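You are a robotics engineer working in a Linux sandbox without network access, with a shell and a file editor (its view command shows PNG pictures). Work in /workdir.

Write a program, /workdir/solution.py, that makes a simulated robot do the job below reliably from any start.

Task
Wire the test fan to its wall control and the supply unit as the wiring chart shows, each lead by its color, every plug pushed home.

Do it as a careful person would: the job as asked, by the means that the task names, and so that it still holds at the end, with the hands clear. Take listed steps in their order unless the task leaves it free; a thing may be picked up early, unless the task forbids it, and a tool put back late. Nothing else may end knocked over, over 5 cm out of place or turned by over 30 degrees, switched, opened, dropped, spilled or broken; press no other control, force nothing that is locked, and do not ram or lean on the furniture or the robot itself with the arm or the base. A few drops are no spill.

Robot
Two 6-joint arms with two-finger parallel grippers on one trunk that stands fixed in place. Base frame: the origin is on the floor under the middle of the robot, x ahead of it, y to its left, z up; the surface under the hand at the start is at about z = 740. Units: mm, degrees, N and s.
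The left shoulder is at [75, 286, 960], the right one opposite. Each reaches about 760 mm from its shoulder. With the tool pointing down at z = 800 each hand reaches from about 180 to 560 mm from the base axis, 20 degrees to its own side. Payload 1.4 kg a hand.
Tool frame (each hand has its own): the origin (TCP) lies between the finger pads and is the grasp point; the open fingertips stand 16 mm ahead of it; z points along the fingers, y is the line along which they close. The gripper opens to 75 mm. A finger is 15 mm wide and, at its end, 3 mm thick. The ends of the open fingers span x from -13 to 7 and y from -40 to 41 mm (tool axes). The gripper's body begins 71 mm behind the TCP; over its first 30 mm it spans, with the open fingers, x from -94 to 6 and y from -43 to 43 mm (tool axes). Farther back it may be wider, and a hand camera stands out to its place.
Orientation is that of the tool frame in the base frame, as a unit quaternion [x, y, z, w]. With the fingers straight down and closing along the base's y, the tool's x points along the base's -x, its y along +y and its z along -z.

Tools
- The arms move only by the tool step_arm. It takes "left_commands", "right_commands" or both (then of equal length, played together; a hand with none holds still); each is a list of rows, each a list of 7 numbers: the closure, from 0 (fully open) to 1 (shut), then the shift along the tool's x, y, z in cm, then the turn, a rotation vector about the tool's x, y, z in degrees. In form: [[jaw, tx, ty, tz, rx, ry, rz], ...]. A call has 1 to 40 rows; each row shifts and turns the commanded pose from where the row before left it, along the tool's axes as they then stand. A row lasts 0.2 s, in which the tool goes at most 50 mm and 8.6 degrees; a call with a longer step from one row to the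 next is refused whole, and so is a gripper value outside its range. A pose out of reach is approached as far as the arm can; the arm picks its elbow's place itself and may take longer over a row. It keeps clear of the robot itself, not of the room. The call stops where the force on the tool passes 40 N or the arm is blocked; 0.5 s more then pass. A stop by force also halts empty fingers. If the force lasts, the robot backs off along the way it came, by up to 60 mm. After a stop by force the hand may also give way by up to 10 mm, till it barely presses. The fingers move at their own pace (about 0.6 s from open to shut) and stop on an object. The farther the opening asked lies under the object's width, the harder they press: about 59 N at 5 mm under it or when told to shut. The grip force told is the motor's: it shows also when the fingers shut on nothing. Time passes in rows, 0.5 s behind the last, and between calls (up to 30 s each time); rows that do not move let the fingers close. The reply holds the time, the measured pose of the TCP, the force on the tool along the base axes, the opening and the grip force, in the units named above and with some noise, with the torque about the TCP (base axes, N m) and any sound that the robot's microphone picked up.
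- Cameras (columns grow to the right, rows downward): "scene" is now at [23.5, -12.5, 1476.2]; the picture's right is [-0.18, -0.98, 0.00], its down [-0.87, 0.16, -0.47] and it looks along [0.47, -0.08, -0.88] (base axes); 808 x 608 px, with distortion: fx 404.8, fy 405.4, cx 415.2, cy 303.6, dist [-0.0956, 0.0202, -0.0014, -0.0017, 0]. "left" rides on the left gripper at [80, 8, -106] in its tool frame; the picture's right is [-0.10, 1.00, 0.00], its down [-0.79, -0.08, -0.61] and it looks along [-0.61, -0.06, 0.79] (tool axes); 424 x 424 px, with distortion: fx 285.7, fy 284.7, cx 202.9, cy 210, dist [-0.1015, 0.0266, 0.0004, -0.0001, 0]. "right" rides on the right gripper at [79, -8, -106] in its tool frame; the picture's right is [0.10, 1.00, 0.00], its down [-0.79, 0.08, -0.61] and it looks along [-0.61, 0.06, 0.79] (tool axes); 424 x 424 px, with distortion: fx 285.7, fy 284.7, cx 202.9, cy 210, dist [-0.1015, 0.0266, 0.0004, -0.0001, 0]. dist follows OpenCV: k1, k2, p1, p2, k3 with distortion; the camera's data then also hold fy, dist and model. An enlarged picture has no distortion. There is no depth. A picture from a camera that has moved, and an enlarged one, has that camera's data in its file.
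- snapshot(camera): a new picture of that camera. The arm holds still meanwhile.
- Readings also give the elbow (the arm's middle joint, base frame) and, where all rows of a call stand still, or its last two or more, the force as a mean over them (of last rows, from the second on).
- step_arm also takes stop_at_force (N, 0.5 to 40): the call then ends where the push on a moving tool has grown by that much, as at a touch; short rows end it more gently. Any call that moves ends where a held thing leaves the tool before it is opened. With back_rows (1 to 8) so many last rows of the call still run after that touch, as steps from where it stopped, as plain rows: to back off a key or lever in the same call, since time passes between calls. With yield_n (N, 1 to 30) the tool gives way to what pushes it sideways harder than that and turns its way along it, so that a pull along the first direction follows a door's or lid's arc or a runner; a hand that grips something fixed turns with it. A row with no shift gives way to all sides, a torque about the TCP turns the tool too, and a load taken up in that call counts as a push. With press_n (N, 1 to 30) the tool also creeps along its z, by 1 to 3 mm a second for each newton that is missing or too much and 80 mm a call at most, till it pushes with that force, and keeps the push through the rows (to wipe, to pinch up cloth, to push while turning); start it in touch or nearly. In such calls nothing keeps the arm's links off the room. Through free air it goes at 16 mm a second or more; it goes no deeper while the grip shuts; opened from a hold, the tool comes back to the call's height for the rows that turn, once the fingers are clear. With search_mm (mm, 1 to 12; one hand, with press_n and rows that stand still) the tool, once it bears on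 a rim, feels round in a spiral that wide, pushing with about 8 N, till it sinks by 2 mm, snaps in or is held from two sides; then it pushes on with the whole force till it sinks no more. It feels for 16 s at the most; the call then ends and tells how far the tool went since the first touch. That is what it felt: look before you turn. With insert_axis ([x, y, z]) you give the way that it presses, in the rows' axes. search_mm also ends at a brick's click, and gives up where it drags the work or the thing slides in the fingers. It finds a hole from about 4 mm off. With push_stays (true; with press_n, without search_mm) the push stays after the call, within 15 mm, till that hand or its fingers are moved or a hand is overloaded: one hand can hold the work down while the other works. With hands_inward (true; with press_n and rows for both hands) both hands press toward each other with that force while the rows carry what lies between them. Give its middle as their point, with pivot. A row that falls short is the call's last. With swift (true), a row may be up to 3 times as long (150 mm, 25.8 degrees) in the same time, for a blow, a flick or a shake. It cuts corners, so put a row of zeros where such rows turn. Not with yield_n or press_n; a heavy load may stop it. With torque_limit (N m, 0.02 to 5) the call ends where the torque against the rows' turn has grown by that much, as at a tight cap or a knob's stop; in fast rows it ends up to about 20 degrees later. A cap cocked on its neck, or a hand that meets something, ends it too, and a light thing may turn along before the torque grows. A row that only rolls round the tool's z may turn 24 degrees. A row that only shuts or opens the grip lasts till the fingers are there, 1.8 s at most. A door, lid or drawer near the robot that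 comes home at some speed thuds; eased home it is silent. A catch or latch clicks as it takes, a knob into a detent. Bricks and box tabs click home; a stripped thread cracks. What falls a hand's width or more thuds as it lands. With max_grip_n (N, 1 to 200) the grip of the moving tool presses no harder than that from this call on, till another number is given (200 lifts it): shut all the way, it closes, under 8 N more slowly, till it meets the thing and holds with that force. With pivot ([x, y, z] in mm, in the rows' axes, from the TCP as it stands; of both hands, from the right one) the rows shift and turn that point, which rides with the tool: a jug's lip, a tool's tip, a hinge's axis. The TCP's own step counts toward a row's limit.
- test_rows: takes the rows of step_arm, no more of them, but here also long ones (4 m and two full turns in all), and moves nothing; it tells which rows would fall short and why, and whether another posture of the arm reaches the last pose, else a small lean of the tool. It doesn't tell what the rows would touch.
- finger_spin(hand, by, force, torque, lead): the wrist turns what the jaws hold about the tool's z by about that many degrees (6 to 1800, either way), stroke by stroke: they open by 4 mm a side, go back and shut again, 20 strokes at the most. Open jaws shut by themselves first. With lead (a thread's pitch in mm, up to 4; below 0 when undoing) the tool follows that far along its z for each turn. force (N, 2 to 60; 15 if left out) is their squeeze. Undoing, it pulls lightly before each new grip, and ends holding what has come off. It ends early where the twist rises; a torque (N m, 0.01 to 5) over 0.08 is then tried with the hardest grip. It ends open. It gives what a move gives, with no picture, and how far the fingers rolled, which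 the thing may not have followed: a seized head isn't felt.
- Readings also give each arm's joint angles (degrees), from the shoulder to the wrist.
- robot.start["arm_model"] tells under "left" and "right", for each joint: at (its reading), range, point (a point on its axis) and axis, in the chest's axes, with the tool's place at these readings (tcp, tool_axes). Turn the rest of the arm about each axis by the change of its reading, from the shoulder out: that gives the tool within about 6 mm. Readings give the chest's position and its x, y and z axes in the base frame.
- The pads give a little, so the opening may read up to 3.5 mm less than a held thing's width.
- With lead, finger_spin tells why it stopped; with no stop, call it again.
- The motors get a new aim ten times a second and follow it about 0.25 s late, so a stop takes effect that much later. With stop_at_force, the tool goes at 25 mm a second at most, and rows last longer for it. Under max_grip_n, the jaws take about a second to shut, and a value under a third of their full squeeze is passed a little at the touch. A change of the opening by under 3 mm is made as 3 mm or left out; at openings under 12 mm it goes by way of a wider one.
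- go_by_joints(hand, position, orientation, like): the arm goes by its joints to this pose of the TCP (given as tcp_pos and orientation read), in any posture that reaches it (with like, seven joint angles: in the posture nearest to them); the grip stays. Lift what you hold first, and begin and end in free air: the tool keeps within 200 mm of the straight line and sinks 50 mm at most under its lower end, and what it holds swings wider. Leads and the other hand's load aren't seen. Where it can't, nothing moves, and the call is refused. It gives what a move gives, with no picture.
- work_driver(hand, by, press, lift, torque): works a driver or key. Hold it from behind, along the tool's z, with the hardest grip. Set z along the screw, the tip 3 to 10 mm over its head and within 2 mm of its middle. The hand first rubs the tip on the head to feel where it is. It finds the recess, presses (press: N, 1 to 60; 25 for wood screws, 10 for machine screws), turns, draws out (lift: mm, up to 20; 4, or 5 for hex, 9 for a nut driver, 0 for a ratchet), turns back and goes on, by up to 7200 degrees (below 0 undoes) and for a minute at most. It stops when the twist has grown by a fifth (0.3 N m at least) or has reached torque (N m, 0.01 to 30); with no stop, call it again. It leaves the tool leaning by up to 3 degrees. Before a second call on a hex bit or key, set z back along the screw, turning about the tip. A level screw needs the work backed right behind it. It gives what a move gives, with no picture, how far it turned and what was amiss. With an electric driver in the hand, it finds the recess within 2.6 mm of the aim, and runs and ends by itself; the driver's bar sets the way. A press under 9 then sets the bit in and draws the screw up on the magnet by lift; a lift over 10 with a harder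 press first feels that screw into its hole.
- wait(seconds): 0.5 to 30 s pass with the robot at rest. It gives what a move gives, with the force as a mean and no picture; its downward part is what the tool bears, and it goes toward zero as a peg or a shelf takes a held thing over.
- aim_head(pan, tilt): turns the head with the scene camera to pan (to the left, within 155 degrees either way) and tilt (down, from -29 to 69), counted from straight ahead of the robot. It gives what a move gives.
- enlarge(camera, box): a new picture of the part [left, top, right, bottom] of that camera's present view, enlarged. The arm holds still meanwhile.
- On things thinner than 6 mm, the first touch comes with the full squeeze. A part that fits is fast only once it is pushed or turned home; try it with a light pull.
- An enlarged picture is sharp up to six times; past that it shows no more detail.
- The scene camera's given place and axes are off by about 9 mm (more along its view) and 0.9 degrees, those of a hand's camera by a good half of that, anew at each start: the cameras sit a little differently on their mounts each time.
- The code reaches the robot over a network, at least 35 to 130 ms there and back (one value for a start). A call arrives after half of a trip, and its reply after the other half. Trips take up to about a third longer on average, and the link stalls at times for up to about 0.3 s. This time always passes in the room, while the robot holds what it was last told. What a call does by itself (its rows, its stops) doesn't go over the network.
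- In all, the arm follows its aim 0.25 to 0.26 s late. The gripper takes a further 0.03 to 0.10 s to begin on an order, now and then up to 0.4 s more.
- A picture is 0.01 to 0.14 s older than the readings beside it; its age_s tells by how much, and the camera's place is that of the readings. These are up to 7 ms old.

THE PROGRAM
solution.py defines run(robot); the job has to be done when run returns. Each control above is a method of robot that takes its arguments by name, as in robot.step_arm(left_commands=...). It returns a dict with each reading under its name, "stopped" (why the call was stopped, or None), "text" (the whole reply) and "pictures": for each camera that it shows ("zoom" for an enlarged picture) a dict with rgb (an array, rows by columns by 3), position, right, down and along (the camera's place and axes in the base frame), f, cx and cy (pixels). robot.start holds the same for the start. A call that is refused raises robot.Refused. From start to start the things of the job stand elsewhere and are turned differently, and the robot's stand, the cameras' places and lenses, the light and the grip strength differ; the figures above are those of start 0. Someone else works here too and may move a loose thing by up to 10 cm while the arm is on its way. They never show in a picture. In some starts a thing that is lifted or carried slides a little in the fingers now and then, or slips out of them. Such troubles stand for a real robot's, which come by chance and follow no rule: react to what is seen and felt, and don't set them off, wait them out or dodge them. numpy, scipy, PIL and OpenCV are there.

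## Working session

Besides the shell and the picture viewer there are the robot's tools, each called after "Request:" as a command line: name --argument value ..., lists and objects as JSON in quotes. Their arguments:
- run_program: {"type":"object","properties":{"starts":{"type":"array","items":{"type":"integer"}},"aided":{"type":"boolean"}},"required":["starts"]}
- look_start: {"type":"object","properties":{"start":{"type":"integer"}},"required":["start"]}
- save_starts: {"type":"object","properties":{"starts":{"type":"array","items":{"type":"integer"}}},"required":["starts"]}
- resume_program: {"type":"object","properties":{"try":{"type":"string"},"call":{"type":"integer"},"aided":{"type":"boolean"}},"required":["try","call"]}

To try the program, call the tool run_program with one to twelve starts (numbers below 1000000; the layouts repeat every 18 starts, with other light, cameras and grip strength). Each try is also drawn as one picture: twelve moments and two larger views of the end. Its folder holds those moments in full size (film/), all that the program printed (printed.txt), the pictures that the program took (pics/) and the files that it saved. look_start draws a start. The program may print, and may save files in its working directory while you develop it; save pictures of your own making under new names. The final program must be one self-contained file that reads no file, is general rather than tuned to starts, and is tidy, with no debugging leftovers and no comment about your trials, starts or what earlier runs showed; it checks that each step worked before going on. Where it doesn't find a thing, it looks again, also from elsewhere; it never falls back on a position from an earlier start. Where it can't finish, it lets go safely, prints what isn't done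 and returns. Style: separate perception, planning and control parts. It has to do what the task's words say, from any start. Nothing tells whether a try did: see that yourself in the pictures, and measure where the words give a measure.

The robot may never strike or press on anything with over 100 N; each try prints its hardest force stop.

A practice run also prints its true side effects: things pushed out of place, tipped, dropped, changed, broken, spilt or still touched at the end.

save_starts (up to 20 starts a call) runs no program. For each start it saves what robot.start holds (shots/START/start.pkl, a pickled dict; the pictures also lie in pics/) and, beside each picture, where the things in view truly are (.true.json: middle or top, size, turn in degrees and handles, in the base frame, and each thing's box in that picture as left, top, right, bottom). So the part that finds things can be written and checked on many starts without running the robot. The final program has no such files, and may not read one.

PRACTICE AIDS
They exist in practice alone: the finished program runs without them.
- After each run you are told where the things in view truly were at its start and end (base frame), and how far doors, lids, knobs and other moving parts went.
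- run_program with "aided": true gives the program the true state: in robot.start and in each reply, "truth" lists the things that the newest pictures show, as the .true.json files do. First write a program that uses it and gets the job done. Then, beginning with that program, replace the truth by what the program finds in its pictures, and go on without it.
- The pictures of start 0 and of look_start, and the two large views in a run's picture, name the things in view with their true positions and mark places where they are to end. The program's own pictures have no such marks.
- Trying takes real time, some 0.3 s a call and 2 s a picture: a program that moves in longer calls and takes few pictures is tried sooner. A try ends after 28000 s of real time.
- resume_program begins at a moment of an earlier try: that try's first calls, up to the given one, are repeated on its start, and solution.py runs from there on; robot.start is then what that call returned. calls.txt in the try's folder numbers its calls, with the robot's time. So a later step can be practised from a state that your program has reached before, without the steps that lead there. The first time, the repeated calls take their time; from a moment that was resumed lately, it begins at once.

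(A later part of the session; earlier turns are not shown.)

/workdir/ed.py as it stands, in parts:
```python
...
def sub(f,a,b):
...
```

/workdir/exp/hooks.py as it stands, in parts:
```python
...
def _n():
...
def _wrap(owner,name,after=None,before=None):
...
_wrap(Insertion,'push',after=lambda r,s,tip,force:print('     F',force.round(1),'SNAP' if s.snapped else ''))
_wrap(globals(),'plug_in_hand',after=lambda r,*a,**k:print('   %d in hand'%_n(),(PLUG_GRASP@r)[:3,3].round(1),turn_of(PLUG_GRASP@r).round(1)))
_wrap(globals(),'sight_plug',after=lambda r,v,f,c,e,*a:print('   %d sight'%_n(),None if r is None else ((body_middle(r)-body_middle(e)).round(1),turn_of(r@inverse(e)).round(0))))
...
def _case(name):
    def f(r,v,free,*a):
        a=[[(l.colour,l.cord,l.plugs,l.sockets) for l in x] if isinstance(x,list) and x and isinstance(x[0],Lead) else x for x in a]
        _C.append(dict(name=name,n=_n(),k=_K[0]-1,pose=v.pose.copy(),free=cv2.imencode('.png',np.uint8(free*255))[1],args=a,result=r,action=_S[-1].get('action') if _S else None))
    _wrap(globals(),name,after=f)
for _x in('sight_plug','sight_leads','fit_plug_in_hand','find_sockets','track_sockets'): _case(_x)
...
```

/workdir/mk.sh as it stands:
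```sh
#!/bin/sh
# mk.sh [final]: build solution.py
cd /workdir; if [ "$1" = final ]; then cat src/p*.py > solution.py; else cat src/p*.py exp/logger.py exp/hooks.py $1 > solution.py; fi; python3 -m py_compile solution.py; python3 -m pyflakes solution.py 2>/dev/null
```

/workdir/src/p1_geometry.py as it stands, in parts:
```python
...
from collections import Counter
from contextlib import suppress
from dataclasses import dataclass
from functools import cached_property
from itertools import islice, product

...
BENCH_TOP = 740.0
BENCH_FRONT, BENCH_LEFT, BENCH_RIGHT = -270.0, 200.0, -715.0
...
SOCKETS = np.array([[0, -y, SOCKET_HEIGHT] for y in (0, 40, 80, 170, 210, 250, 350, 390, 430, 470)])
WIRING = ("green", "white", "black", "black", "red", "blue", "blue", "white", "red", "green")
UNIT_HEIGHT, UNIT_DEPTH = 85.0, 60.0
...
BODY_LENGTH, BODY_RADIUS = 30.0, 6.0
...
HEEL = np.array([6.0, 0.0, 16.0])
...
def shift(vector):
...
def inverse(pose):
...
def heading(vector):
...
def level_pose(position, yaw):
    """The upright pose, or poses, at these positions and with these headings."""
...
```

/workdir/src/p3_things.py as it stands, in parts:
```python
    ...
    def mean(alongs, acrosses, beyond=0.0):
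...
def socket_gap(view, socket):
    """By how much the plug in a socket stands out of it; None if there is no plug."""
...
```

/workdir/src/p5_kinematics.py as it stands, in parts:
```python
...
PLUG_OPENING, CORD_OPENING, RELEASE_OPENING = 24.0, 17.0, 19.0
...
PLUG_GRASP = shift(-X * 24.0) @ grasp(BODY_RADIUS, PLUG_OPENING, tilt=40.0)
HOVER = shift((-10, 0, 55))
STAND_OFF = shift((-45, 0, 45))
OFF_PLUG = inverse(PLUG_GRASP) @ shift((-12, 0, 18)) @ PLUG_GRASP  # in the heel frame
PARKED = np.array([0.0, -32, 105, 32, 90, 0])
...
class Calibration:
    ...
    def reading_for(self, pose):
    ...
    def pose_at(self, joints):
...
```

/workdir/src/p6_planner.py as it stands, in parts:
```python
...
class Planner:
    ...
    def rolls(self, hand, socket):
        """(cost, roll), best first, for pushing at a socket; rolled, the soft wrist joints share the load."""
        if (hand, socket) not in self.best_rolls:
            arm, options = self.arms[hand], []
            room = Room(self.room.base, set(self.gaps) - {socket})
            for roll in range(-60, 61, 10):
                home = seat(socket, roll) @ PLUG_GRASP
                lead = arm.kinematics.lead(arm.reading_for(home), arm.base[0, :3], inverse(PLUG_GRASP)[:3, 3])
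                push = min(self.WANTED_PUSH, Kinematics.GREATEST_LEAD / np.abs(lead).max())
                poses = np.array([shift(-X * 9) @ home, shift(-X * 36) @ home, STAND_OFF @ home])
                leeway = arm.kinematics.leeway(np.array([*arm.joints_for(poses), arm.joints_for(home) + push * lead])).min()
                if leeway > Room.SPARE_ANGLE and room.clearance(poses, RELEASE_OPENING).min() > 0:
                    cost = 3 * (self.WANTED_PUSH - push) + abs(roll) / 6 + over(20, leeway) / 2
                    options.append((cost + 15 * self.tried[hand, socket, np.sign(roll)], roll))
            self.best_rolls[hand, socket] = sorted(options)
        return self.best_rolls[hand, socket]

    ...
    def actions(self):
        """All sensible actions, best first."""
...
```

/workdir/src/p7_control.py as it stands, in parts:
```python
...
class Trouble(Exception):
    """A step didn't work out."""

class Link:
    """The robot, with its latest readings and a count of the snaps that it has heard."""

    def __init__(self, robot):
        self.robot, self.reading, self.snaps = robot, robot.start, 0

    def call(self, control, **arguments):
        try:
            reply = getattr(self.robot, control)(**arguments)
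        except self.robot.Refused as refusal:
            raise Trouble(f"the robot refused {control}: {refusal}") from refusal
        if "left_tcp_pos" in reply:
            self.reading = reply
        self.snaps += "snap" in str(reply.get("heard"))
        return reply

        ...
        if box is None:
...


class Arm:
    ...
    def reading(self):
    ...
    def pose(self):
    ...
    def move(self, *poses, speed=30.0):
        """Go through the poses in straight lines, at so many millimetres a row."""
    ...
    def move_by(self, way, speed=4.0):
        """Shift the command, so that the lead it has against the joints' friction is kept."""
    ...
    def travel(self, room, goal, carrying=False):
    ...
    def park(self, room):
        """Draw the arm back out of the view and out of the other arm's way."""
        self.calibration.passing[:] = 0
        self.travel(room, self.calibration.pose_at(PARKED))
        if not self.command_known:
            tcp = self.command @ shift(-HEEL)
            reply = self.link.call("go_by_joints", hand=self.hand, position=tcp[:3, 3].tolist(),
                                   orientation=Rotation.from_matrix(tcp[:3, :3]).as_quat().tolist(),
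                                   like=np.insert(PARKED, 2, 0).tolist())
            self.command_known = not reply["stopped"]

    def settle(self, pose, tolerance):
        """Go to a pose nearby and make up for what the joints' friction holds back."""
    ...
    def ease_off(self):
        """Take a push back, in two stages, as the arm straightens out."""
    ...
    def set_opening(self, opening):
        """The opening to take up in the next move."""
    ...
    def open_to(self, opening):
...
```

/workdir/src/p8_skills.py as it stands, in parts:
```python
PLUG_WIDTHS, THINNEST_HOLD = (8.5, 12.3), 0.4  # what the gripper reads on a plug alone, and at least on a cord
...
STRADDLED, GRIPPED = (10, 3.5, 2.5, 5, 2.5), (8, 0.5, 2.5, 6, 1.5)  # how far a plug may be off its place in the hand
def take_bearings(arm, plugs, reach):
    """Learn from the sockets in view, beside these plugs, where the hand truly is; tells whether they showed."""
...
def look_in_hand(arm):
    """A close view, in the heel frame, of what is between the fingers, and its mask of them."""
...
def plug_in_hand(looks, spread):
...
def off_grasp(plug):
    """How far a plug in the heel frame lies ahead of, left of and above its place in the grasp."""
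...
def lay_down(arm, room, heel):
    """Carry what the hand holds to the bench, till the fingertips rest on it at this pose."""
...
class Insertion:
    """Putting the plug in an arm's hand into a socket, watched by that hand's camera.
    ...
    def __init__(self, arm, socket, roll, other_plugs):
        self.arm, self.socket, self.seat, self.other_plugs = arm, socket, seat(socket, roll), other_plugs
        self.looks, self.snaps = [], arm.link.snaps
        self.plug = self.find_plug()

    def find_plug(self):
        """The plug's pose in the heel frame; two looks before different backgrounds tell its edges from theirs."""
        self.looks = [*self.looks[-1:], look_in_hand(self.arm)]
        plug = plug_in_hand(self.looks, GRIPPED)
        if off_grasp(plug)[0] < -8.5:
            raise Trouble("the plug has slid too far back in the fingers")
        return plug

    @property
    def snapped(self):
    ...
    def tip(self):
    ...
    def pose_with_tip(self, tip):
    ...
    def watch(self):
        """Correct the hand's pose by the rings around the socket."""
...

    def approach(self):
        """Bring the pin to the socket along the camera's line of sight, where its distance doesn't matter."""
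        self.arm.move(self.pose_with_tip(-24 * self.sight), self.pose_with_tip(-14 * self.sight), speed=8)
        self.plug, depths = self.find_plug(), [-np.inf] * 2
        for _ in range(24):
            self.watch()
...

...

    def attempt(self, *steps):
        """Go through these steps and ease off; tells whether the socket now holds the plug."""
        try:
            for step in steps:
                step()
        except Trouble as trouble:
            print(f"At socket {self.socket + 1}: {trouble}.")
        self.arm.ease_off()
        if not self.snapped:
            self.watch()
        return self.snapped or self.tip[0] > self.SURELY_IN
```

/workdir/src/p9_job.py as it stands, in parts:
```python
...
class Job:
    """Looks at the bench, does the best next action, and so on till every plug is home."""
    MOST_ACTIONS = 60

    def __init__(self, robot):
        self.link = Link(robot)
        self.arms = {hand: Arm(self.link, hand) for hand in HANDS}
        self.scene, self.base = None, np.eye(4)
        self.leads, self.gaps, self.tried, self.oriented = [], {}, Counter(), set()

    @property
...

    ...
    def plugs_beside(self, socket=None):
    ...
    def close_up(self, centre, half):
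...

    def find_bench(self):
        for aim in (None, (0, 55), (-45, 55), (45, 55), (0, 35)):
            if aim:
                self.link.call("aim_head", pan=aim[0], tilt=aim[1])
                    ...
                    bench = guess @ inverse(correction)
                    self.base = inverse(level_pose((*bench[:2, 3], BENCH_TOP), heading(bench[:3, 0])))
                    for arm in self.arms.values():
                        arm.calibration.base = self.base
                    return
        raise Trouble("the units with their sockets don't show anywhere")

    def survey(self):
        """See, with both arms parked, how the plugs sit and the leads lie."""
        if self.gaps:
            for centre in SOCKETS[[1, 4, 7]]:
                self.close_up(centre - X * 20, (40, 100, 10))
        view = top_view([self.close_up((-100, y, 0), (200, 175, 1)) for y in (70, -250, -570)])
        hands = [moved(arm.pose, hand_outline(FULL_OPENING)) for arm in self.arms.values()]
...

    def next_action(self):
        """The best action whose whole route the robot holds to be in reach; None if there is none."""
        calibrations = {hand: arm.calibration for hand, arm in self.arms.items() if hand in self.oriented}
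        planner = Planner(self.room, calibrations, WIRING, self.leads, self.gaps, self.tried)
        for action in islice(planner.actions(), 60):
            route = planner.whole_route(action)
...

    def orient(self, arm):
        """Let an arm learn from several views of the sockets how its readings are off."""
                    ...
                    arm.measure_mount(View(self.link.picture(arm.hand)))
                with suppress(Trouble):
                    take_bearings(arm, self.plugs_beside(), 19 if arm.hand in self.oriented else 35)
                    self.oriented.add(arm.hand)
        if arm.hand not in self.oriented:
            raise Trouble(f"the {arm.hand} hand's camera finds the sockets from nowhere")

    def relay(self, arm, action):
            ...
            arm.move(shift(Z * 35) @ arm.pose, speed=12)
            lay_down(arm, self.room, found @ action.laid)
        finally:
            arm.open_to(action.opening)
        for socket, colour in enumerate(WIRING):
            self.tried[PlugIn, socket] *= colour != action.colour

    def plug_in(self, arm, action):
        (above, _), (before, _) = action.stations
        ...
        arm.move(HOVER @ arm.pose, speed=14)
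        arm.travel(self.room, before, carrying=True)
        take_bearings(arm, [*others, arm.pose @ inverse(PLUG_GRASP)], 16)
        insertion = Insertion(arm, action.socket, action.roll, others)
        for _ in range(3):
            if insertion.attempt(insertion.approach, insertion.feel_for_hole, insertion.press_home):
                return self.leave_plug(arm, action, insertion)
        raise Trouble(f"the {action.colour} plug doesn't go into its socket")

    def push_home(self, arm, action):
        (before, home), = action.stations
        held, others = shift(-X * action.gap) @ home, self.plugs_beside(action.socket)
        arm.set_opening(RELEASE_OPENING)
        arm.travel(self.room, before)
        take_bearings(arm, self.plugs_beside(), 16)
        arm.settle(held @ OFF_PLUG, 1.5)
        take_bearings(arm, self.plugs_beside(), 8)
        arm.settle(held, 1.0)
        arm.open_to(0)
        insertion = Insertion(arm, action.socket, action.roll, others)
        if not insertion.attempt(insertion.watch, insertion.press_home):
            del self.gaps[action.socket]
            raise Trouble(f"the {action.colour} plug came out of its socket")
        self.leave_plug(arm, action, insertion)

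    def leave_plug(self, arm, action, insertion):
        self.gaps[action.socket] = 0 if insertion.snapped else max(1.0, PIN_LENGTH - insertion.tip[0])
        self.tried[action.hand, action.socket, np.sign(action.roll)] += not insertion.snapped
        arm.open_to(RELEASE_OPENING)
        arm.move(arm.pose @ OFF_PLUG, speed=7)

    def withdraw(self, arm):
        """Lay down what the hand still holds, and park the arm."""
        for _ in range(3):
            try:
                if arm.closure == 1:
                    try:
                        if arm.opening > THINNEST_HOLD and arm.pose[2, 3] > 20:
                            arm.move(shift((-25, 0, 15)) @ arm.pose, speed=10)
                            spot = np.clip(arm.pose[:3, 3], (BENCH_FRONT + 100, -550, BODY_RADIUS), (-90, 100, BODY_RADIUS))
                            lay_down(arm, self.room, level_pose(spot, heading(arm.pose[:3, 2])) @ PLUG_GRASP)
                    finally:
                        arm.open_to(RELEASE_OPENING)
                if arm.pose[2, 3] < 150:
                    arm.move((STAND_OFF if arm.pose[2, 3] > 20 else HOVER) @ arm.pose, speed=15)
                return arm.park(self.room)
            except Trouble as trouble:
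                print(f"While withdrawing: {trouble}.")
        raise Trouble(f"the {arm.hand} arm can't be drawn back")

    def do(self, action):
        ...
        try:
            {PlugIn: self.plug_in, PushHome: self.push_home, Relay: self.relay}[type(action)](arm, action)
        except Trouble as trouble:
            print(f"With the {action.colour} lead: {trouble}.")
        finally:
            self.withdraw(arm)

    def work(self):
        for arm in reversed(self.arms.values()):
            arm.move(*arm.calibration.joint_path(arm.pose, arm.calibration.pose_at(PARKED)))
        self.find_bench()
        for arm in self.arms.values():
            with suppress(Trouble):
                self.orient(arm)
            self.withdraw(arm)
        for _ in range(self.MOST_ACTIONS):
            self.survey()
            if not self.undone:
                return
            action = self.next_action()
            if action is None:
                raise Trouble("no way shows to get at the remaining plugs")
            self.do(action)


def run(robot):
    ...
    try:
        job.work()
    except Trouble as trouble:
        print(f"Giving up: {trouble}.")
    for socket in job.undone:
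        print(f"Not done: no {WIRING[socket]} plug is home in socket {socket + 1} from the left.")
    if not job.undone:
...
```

View /workdir/pics/m.png

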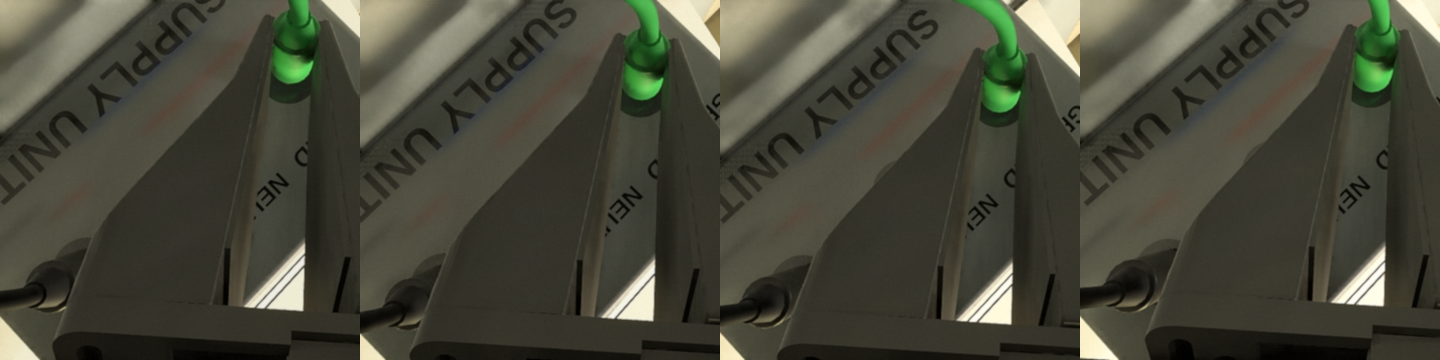

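```bash
cd /workdir && python3 - <<'EOF'
from ed import sub
sub('p6','''                    options.append((cost + 15 * self.tried[hand, socket, np.sign(roll)], roll))''','''                    rings_hidden = (socket == 0 and roll > 25) or (socket == len(SOCKETS) - 1 and roll < -25)
                    options.append((cost + 60 * rings_hidden + 15 * self.tried[hand, socket, np.sign(roll)], roll))''')
sub('p8','''        self.looks, self.snaps = [], arm.link.snaps
        self.plug = self.find_plug()

    def find_plug(self):
        """The plug's pose in the heel frame; two looks before different backgrounds tell its edges from theirs."""
        self.looks = [*self.looks[-1:], look_in_hand(self.arm)]
        plug = plug_in_hand(self.looks, GRIPPED)
        if off_grasp(plug)[0] < -8.5:
            raise Trouble("the plug has slid too far back in the fingers")
        return plug
''','''        self.plug, self.snaps = inverse(PLUG_GRASP), arm.link.snaps
''')
sub('p8','''        """Bring the pin to the socket along the camera's line of sight, where its distance doesn't matter."""
        self.arm.move(self.pose_with_tip(-24 * self.sight), self.pose_with_tip(-14 * self.sight), speed=8)
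        self.plug, depths = self.find_plug(), [-np.inf] * 2
''','''        """Bring the pin to the socket along the camera's line of sight, where its distance doesn't matter."""
        depths = [-np.inf] * 2
''')
sub('p8','''    def approach(self):''','''    def line_up(self):
        """Bring the plug before the socket. Two looks against different backgrounds tell how it sits in the hand."""
        looks = [look_in_hand(self.arm)]
        self.plug = plug_in_hand(looks, GRIPPED)
        self.arm.move(self.pose_with_tip(-24 * self.sight), self.pose_with_tip(-14 * self.sight), speed=8)
        self.plug = plug_in_hand([*looks, look_in_hand(self.arm)], GRIPPED)

    def take_hold(self, gap):
        """Grip the plug that stands out of the socket by this gap."""
        plug = self.seat @ shift(-X * gap)
        self.arm.settle(plug @ PLUG_GRASP @ OFF_PLUG, 1.5)
        take_bearings(self.arm, [plug, *self.other_plugs], 8)
        self.arm.settle(plug @ PLUG_GRASP, 1.0)
        self.arm.open_to(0)
        self.watch()
        self.plug = inverse(self.arm.pose) @ plug

    def approach(self):''')
s=open('src/p8_skills.py').read()
i=s.index('    def attempt(')
s=s[:i]+'''    def attempt(self, *steps):
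        """Go through these steps and ease off; tells whether the socket now holds the plug against a light pull."""
        try:
            for step in steps:
                step()
        except Trouble as trouble:
            print(f"At socket {self.socket + 1}: {trouble}.")
        self.arm.ease_off()
        if self.snapped:
            return True
        self.watch()
        depth = self.tip[0]
        if depth < self.SURELY_IN + 2:
            self.arm.move_by(-X * 20)
            self.arm.ease_off()
        return self.tip[0] > depth - 8


'''
open('src/p8_skills.py','w').write(s)
sub('p7','''        self.travel(room, self.calibration.pose_at(PARKED))
        if not self.command_known:
            tcp = self.command @ shift(-HEEL)
''','''        parked = self.calibration.pose_at(PARKED)
        with suppress(Trouble):
            self.travel(room, parked)
        if not self.command_known:
            command = self.calibration.reading_for(parked)
            tcp = command @ shift(-HEEL)
''')
sub('p7','''            self.command_known = not reply["stopped"]
''','''            if reply["stopped"]:
                self.command = self.reading
                raise Trouble(f"the {self.hand} arm didn't get back: {reply['stopped']}")
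            self.command, self.command_known = command, True
''')
s=open('src/p9_job.py').read()
def rep(a,b):
    global s
    assert s.count(a)==1,a; s=s.replace(a,b)
rep('''    MOST_ACTIONS = 60
''','''    MOST_ACTIONS = 60
    HEAD_AIMS = ((0, 55), (-45, 55), (45, 55), (0, 35))
    SEEN_HOME, SEEN_OUT = 0.5, 3.0  # gaps up to which a plug looks home, without and with a snap heard
''')
rep('''        self.leads, self.gaps, self.tried, self.oriented = [], {}, Counter(), set()
''','''        self.leads, self.gaps, self.snapped = [], {}, set()
        self.oriented, self.tried, self.misses = set(), Counter(), []
''')
rep('''    def find_bench(self):
        for aim in (None, (0, 55), (-45, 55), (45, 55), (0, 35)):
''','''    def find_bench(self, first_aim=None):
        """Place the scene camera in the bench frame; gives the base's pose there."""
        for aim in (first_aim, *self.HEAD_AIMS):
''')
rep('''                    self.base = inverse(level_pose((*bench[:2, 3], BENCH_TOP), heading(bench[:3, 0])))
                    for arm in self.arms.values():
                        arm.calibration.base = self.base
                    return
''','''                    return inverse(level_pose((*bench[:2, 3], BENCH_TOP), heading(bench[:3, 0])))
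''')
rep('''    def survey(self):
        """See, with both arms parked, how the plugs sit and the leads lie."""
        if self.gaps:
            for centre in SOCKETS[[1, 4, 7]]:
                self.close_up(centre - X * 20, (40, 100, 10))
''','''    def check_sockets(self):
        """See which sockets hold a plug, and by what gap each plug stands out."""
        self.gaps = {}
        for sockets in UNIT_SOCKETS:
            view = self.close_up(SOCKETS[sockets].mean(0) - X * 20, (40, 100, 10))
            for socket in sockets:
                gap = socket_gap(view, socket)
                if gap is not None:
                    self.gaps[socket] = gap * (gap > (self.SEEN_OUT if socket in self.snapped else self.SEEN_HOME))
        self.snapped -= set(self.undone)

    def survey(self):
        """See, with both arms parked, how the plugs sit and the leads lie."""
        self.check_sockets()
''')
rep('self.gaps, self.tried)\n','self.gaps, self.tried, self.misses)\n')
rep('islice(planner.actions(), 60)','planner.actions()')
rep('''                with suppress(Trouble):
                    take_bearings(arm, self.plugs_beside(), 19 if arm.hand in self.oriented else 35)
''','''                if take_bearings(arm, self.plugs_beside(), 19 if arm.hand in self.oriented else 35):
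''')
rep('''            lay_down(arm, self.room, found @ action.laid)
        finally:
            arm.open_to(action.opening)
''','''            lay_down(arm, self.room, found @ action.laid)
        except Trouble:
            self.misses.append(action.taken[:3, 3])
            raise
        finally:
            arm.open_to(action.opening)
''')
rep('''        arm.travel(self.room, before, carrying=True)
        take_bearings(arm, [*others, arm.pose @ inverse(PLUG_GRASP)], 16)
        insertion = Insertion(arm, action.socket, action.roll, others)
        for _ in range(3):
''','''        insertion = Insertion(arm, action.socket, action.roll, others)
        for _ in range(3):
            arm.travel(self.room, before, carrying=True)
            take_bearings(arm, [*others, arm.pose @ inverse(PLUG_GRASP)], 16)
            insertion.line_up()
''')
i=s.index('    def push_home('); j=s.index('    def do(')
s=s[:i]+'''    def push_home(self, arm, action):
        (before, _), = action.stations
        arm.set_opening(RELEASE_OPENING)
        arm.travel(self.room, before)
        take_bearings(arm, self.plugs_beside(), 16)
        insertion = Insertion(arm, action.socket, action.roll, self.plugs_beside(action.socket))
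        try:
            insertion.take_hold(action.gap)
            insertion.attempt(insertion.press_home)
        finally:
            self.leave_plug(arm, action, insertion)

    def leave_plug(self, arm, action, insertion):
        if insertion.snapped:
            self.snapped.add(action.socket)
        else:
            self.tried[action.hand, action.socket, np.sign(action.roll)] += 1
        arm.open_to(RELEASE_OPENING)
        arm.move(arm.pose @ OFF_PLUG, speed=7)

    def withdraw(self, arm):
        """Lay down what the hand still holds, and park the arm."""
        if arm.closure == 1:
            with reported("While laying a plug down"):
                if arm.opening > THINNEST_HOLD and arm.pose[2, 3] > 20:
                    arm.move(shift((-25, 0, 15)) @ arm.pose, speed=10)
                    spot = np.clip(arm.pose[:3, 3], (BENCH_FRONT + 100, -550, BODY_RADIUS), (-90, 100, BODY_RADIUS))
                    lay_down(arm, self.room, level_pose(spot, heading(arm.pose[:3, 2])) @ PLUG_GRASP)
        for _ in range(3):
            with reported("While lifting the hand"):
                if arm.opening < CORD_OPENING - 2:
                    arm.open_to(RELEASE_OPENING)
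                x, _, z = arm.pose[:3, 3]
                if z < (150 if x > -60 else 45):
                    arm.move((STAND_OFF if x > -60 and z > 20 else HOVER) @ arm.pose, speed=15)
            with reported("While parking"):
                return arm.park(self.room)
        raise Trouble(f"the {arm.hand} arm can't be drawn back")

'''+s[j:]
rep('''        try:
            {PlugIn: self.plug_in, PushHome: self.push_home, Relay: self.relay}[type(action)](arm, action)
        except Trouble as trouble:
            print(f"With the {action.colour} lead: {trouble}.")
        finally:
            self.withdraw(arm)
''','''        try:
            with reported(f"With the {action.colour} lead"):
                {PlugIn: self.plug_in, PushHome: self.push_home, Relay: self.relay}[type(action)](arm, action)
        finally:
            self.withdraw(arm)
''')
rep('''        self.find_bench()
        for arm in self.arms.values():
            with suppress(Trouble):
                self.orient(arm)
            self.withdraw(arm)
        for _ in range(self.MOST_ACTIONS):
            self.survey()
            if not self.undone:
                return
            action = self.next_action()
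            if action is None:
                raise Trouble("no way shows to get at the remaining plugs")
            self.do(action)
''','''        self.base = self.find_bench()
        for arm in self.arms.values():
            arm.calibration.base = self.base
            with reported("While taking bearings"):
                self.orient(arm)
            self.withdraw(arm)
        pan = self.link.reading["head pan, tilt"][0]
        other_aims = [(pan - 25, 55), (pan + 25, 55), (pan, 68)]
        self.survey()
        for _ in range(self.MOST_ACTIONS):
            if not self.undone:
                return
            action = self.next_action()
            if action is not None:
                self.do(action)
            elif other_aims:
                self.find_bench(other_aims.pop())
            else:
                raise Trouble("no way shows to get at the remaining plugs")
            self.survey()
''')
rep('''    try:
        job.work()
    except Trouble as trouble:
        print(f"Giving up: {trouble}.")
''','''    with reported("Giving up"):
        job.work()
''')
rep('''        if arm.hand not in self.oriented:
            raise Trouble(f"the {arm.hand} hand's camera finds the sockets from nowhere")
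''','')
open('src/p9_job.py','w').write(s)
sub('p7','''class Link:''','''@contextmanager
def reported(occasion):
    """Tell of a trouble and go on."""
    try:
        yield
    except Trouble as trouble:
        print(f"{occasion}: {trouble}.")


class Link:''')
sub('p8','''        try:
            for step in steps:
                step()
        except Trouble as trouble:
            print(f"At socket {self.socket + 1}: {trouble}.")
''','''        with reported(f"At socket {self.socket + 1}"):
            for step in steps:
                step()
''')
sub('p1','from contextlib import suppress','from contextlib import contextmanager, suppress')
sub('p1','from itertools import islice, product','from itertools import product')
sub('p1','''WIRING = (''','''UNIT_SOCKETS = ([0, 1, 2], [3, 4, 5], [6, 7, 8, 9])  # the supply unit, the wall control and the fan
WIRING = (''')
h=open('exp/hooks.py').read()
h=h.replace("(PLUG_GRASP@r)[:3,3].round(1)","off_grasp(r).round(1)")
h=h.replace("""    def f(r,v,free,*a):
""","""    def f(r,v,free,*a):
        if isinstance(v,list): a=(free,*a); v,free=v[-1]
        if r is None and 'sockets' in name: print('   %d %s None'%(_n(),name))
""")
h+='''
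_G={}
_wrap(globals(),'socket_gap',after=lambda r,v,s:_G.__setitem__(s,r))
_wrap(Job,'check_sockets',after=lambda r,j:print('   gaps',' '.join('-' if g is None else '%.1f'%g for g in _G.values())))
'''
open('exp/hooks.py','w').write(h)
EOF
cat exp/short.py; echo "Job.MOST_ACTIONS=34" > exp/short.py; ./mk.sh exp/short.py
(python3 exp/t_plan.py 1 4 16 0 > /tmp/a.txt 2>&1 & python3 exp/t_plan.py 2 3 9 13 > /tmp/b.txt 2>&1; wait); cat /tmp/a.txt /tmp/b.txt
```

```text
Job.MOST_ACTIONS=22
== 1
    left red at [-186. -200.] op 17 lean [0. 0.] by [ -7. -43.] yaw 125 link 14 19
   r2 r3  left blue at [-131.  -18.] op 24 lean [0. 0.] by [-18.  82.] yaw -25 link 0 16
   l6 r5 l8 r4 r7 r1 r0 r9  4s
== 4
    right black at [ -58. -266.] op 17 lean [-15.   0.] by [-75. -40.] yaw -0 link 4 16
   r3  right black at [ -93. -177.] op 17 lean [-15.   0.] by [-50.  38.] yaw 25 link 13 15
   r2  right blue at [ -26. -385.] op 24 lean [  0. -16.] by [ -44. -119.] yaw 25 link 16 16
   r6  right blue at [-21. -38.] op 24 lean [-14. -24.] by [-47. -82.] yaw -50 link 15 15
   r5 r4 r8  right white at [-174. -372.] op 17 lean [0. 0.] by [ 53. -78.] yaw 50 link 21 23
   r7 r1 r0 r9  5s
== 16
   r2  right black at [ -39. -394.] op 17 lean [  0. -12.] by [-23.  41.] yaw 25 link 14 15
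   r3  left blue at [ -29. -227.] op 17 lean [-29.  12.] by [-75.   0.] yaw -0 link 3 16
   l5 r6 r4 r8 r1 r7 r9  left green at [-226.   57.] op 24 lean [0. 0.] by [52. -0.] yaw -25 link 26 26
   l0  4s
== 0
   r2 r3  left blue at [-61.  10.] op 24 lean [0. 0.] by [-44. 119.] yaw -25 link 16 16
   l6 r5 l8 r4 r1 r7 r0 r9  4s
== 2
   r2 l3  left blue at [-17.  95.] op 24 lean [0. 0.] by [-50.  40.] yaw -0 link 0 16
    left blue at [-64. 130.] op 24 lean [0. 0.] by [25. -0.] yaw -50 link 0 15
    left blue at [-39. 129.] op 24 lean [0. 0.] by [ 0. -0.] yaw -50 link 0 15
    left blue at [ -17. -206.] op 24 lean [-14.  24.] by [-75. -40.] yaw -0 link 15 15
   l6 l5  left red at [ -30. -382.] op 24 lean [-14.  24.] by [-47.  80.] yaw 25 link 0 19
   l8  left red at [-100.    7.] op 24 lean [0. 0.] by [  6. -41.] yaw -25 link 19 19
   r4 r1 l7 r9 l0  8s
== 3
   r2  right black at [ -47. -430.] op 24 lean [ 0. -8.] by [-19.  42.] yaw 25 link 15 15
   l3  left blue at [ -43. -211.] op 17 lean [0. 6.] by [-75.  80.] yaw -0 link 7 15
   l5 l6 l8  left red at [-135.  -12.] op 24 lean [0. 0.] by [  6. -42.] yaw -25 link 19 19
   r4 l7 l1 r9 l0  4s
== 9
    right black at [ -10. -544.] op 24 lean [0. 8.] by [-78.   1.] yaw -25 link 0 16
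   r2 r3  right blue at [ -33. -475.] op 24 lean [ 0. 16.] by [ -50. -120.] yaw -0 link 0 16
   r5 r6  left red at [-71. 122.] op 24 lean [0. 0.] by [32. 40.] yaw -25 link 19 19
    right red at [ -35. -145.] op 17 lean [-15. -12.] by [-127.  -40.] yaw -25 link 7 19
   l4 r8 r1 r7 r0 r9  7s
== 13
   l3 l2 l6  left blue at [-34. -66.] op 17 lean [-30.  -6.] by [-52.   1.] yaw -25 link 14 15
   r5 l4 l8 l7 l1 l0 l9  2s
```

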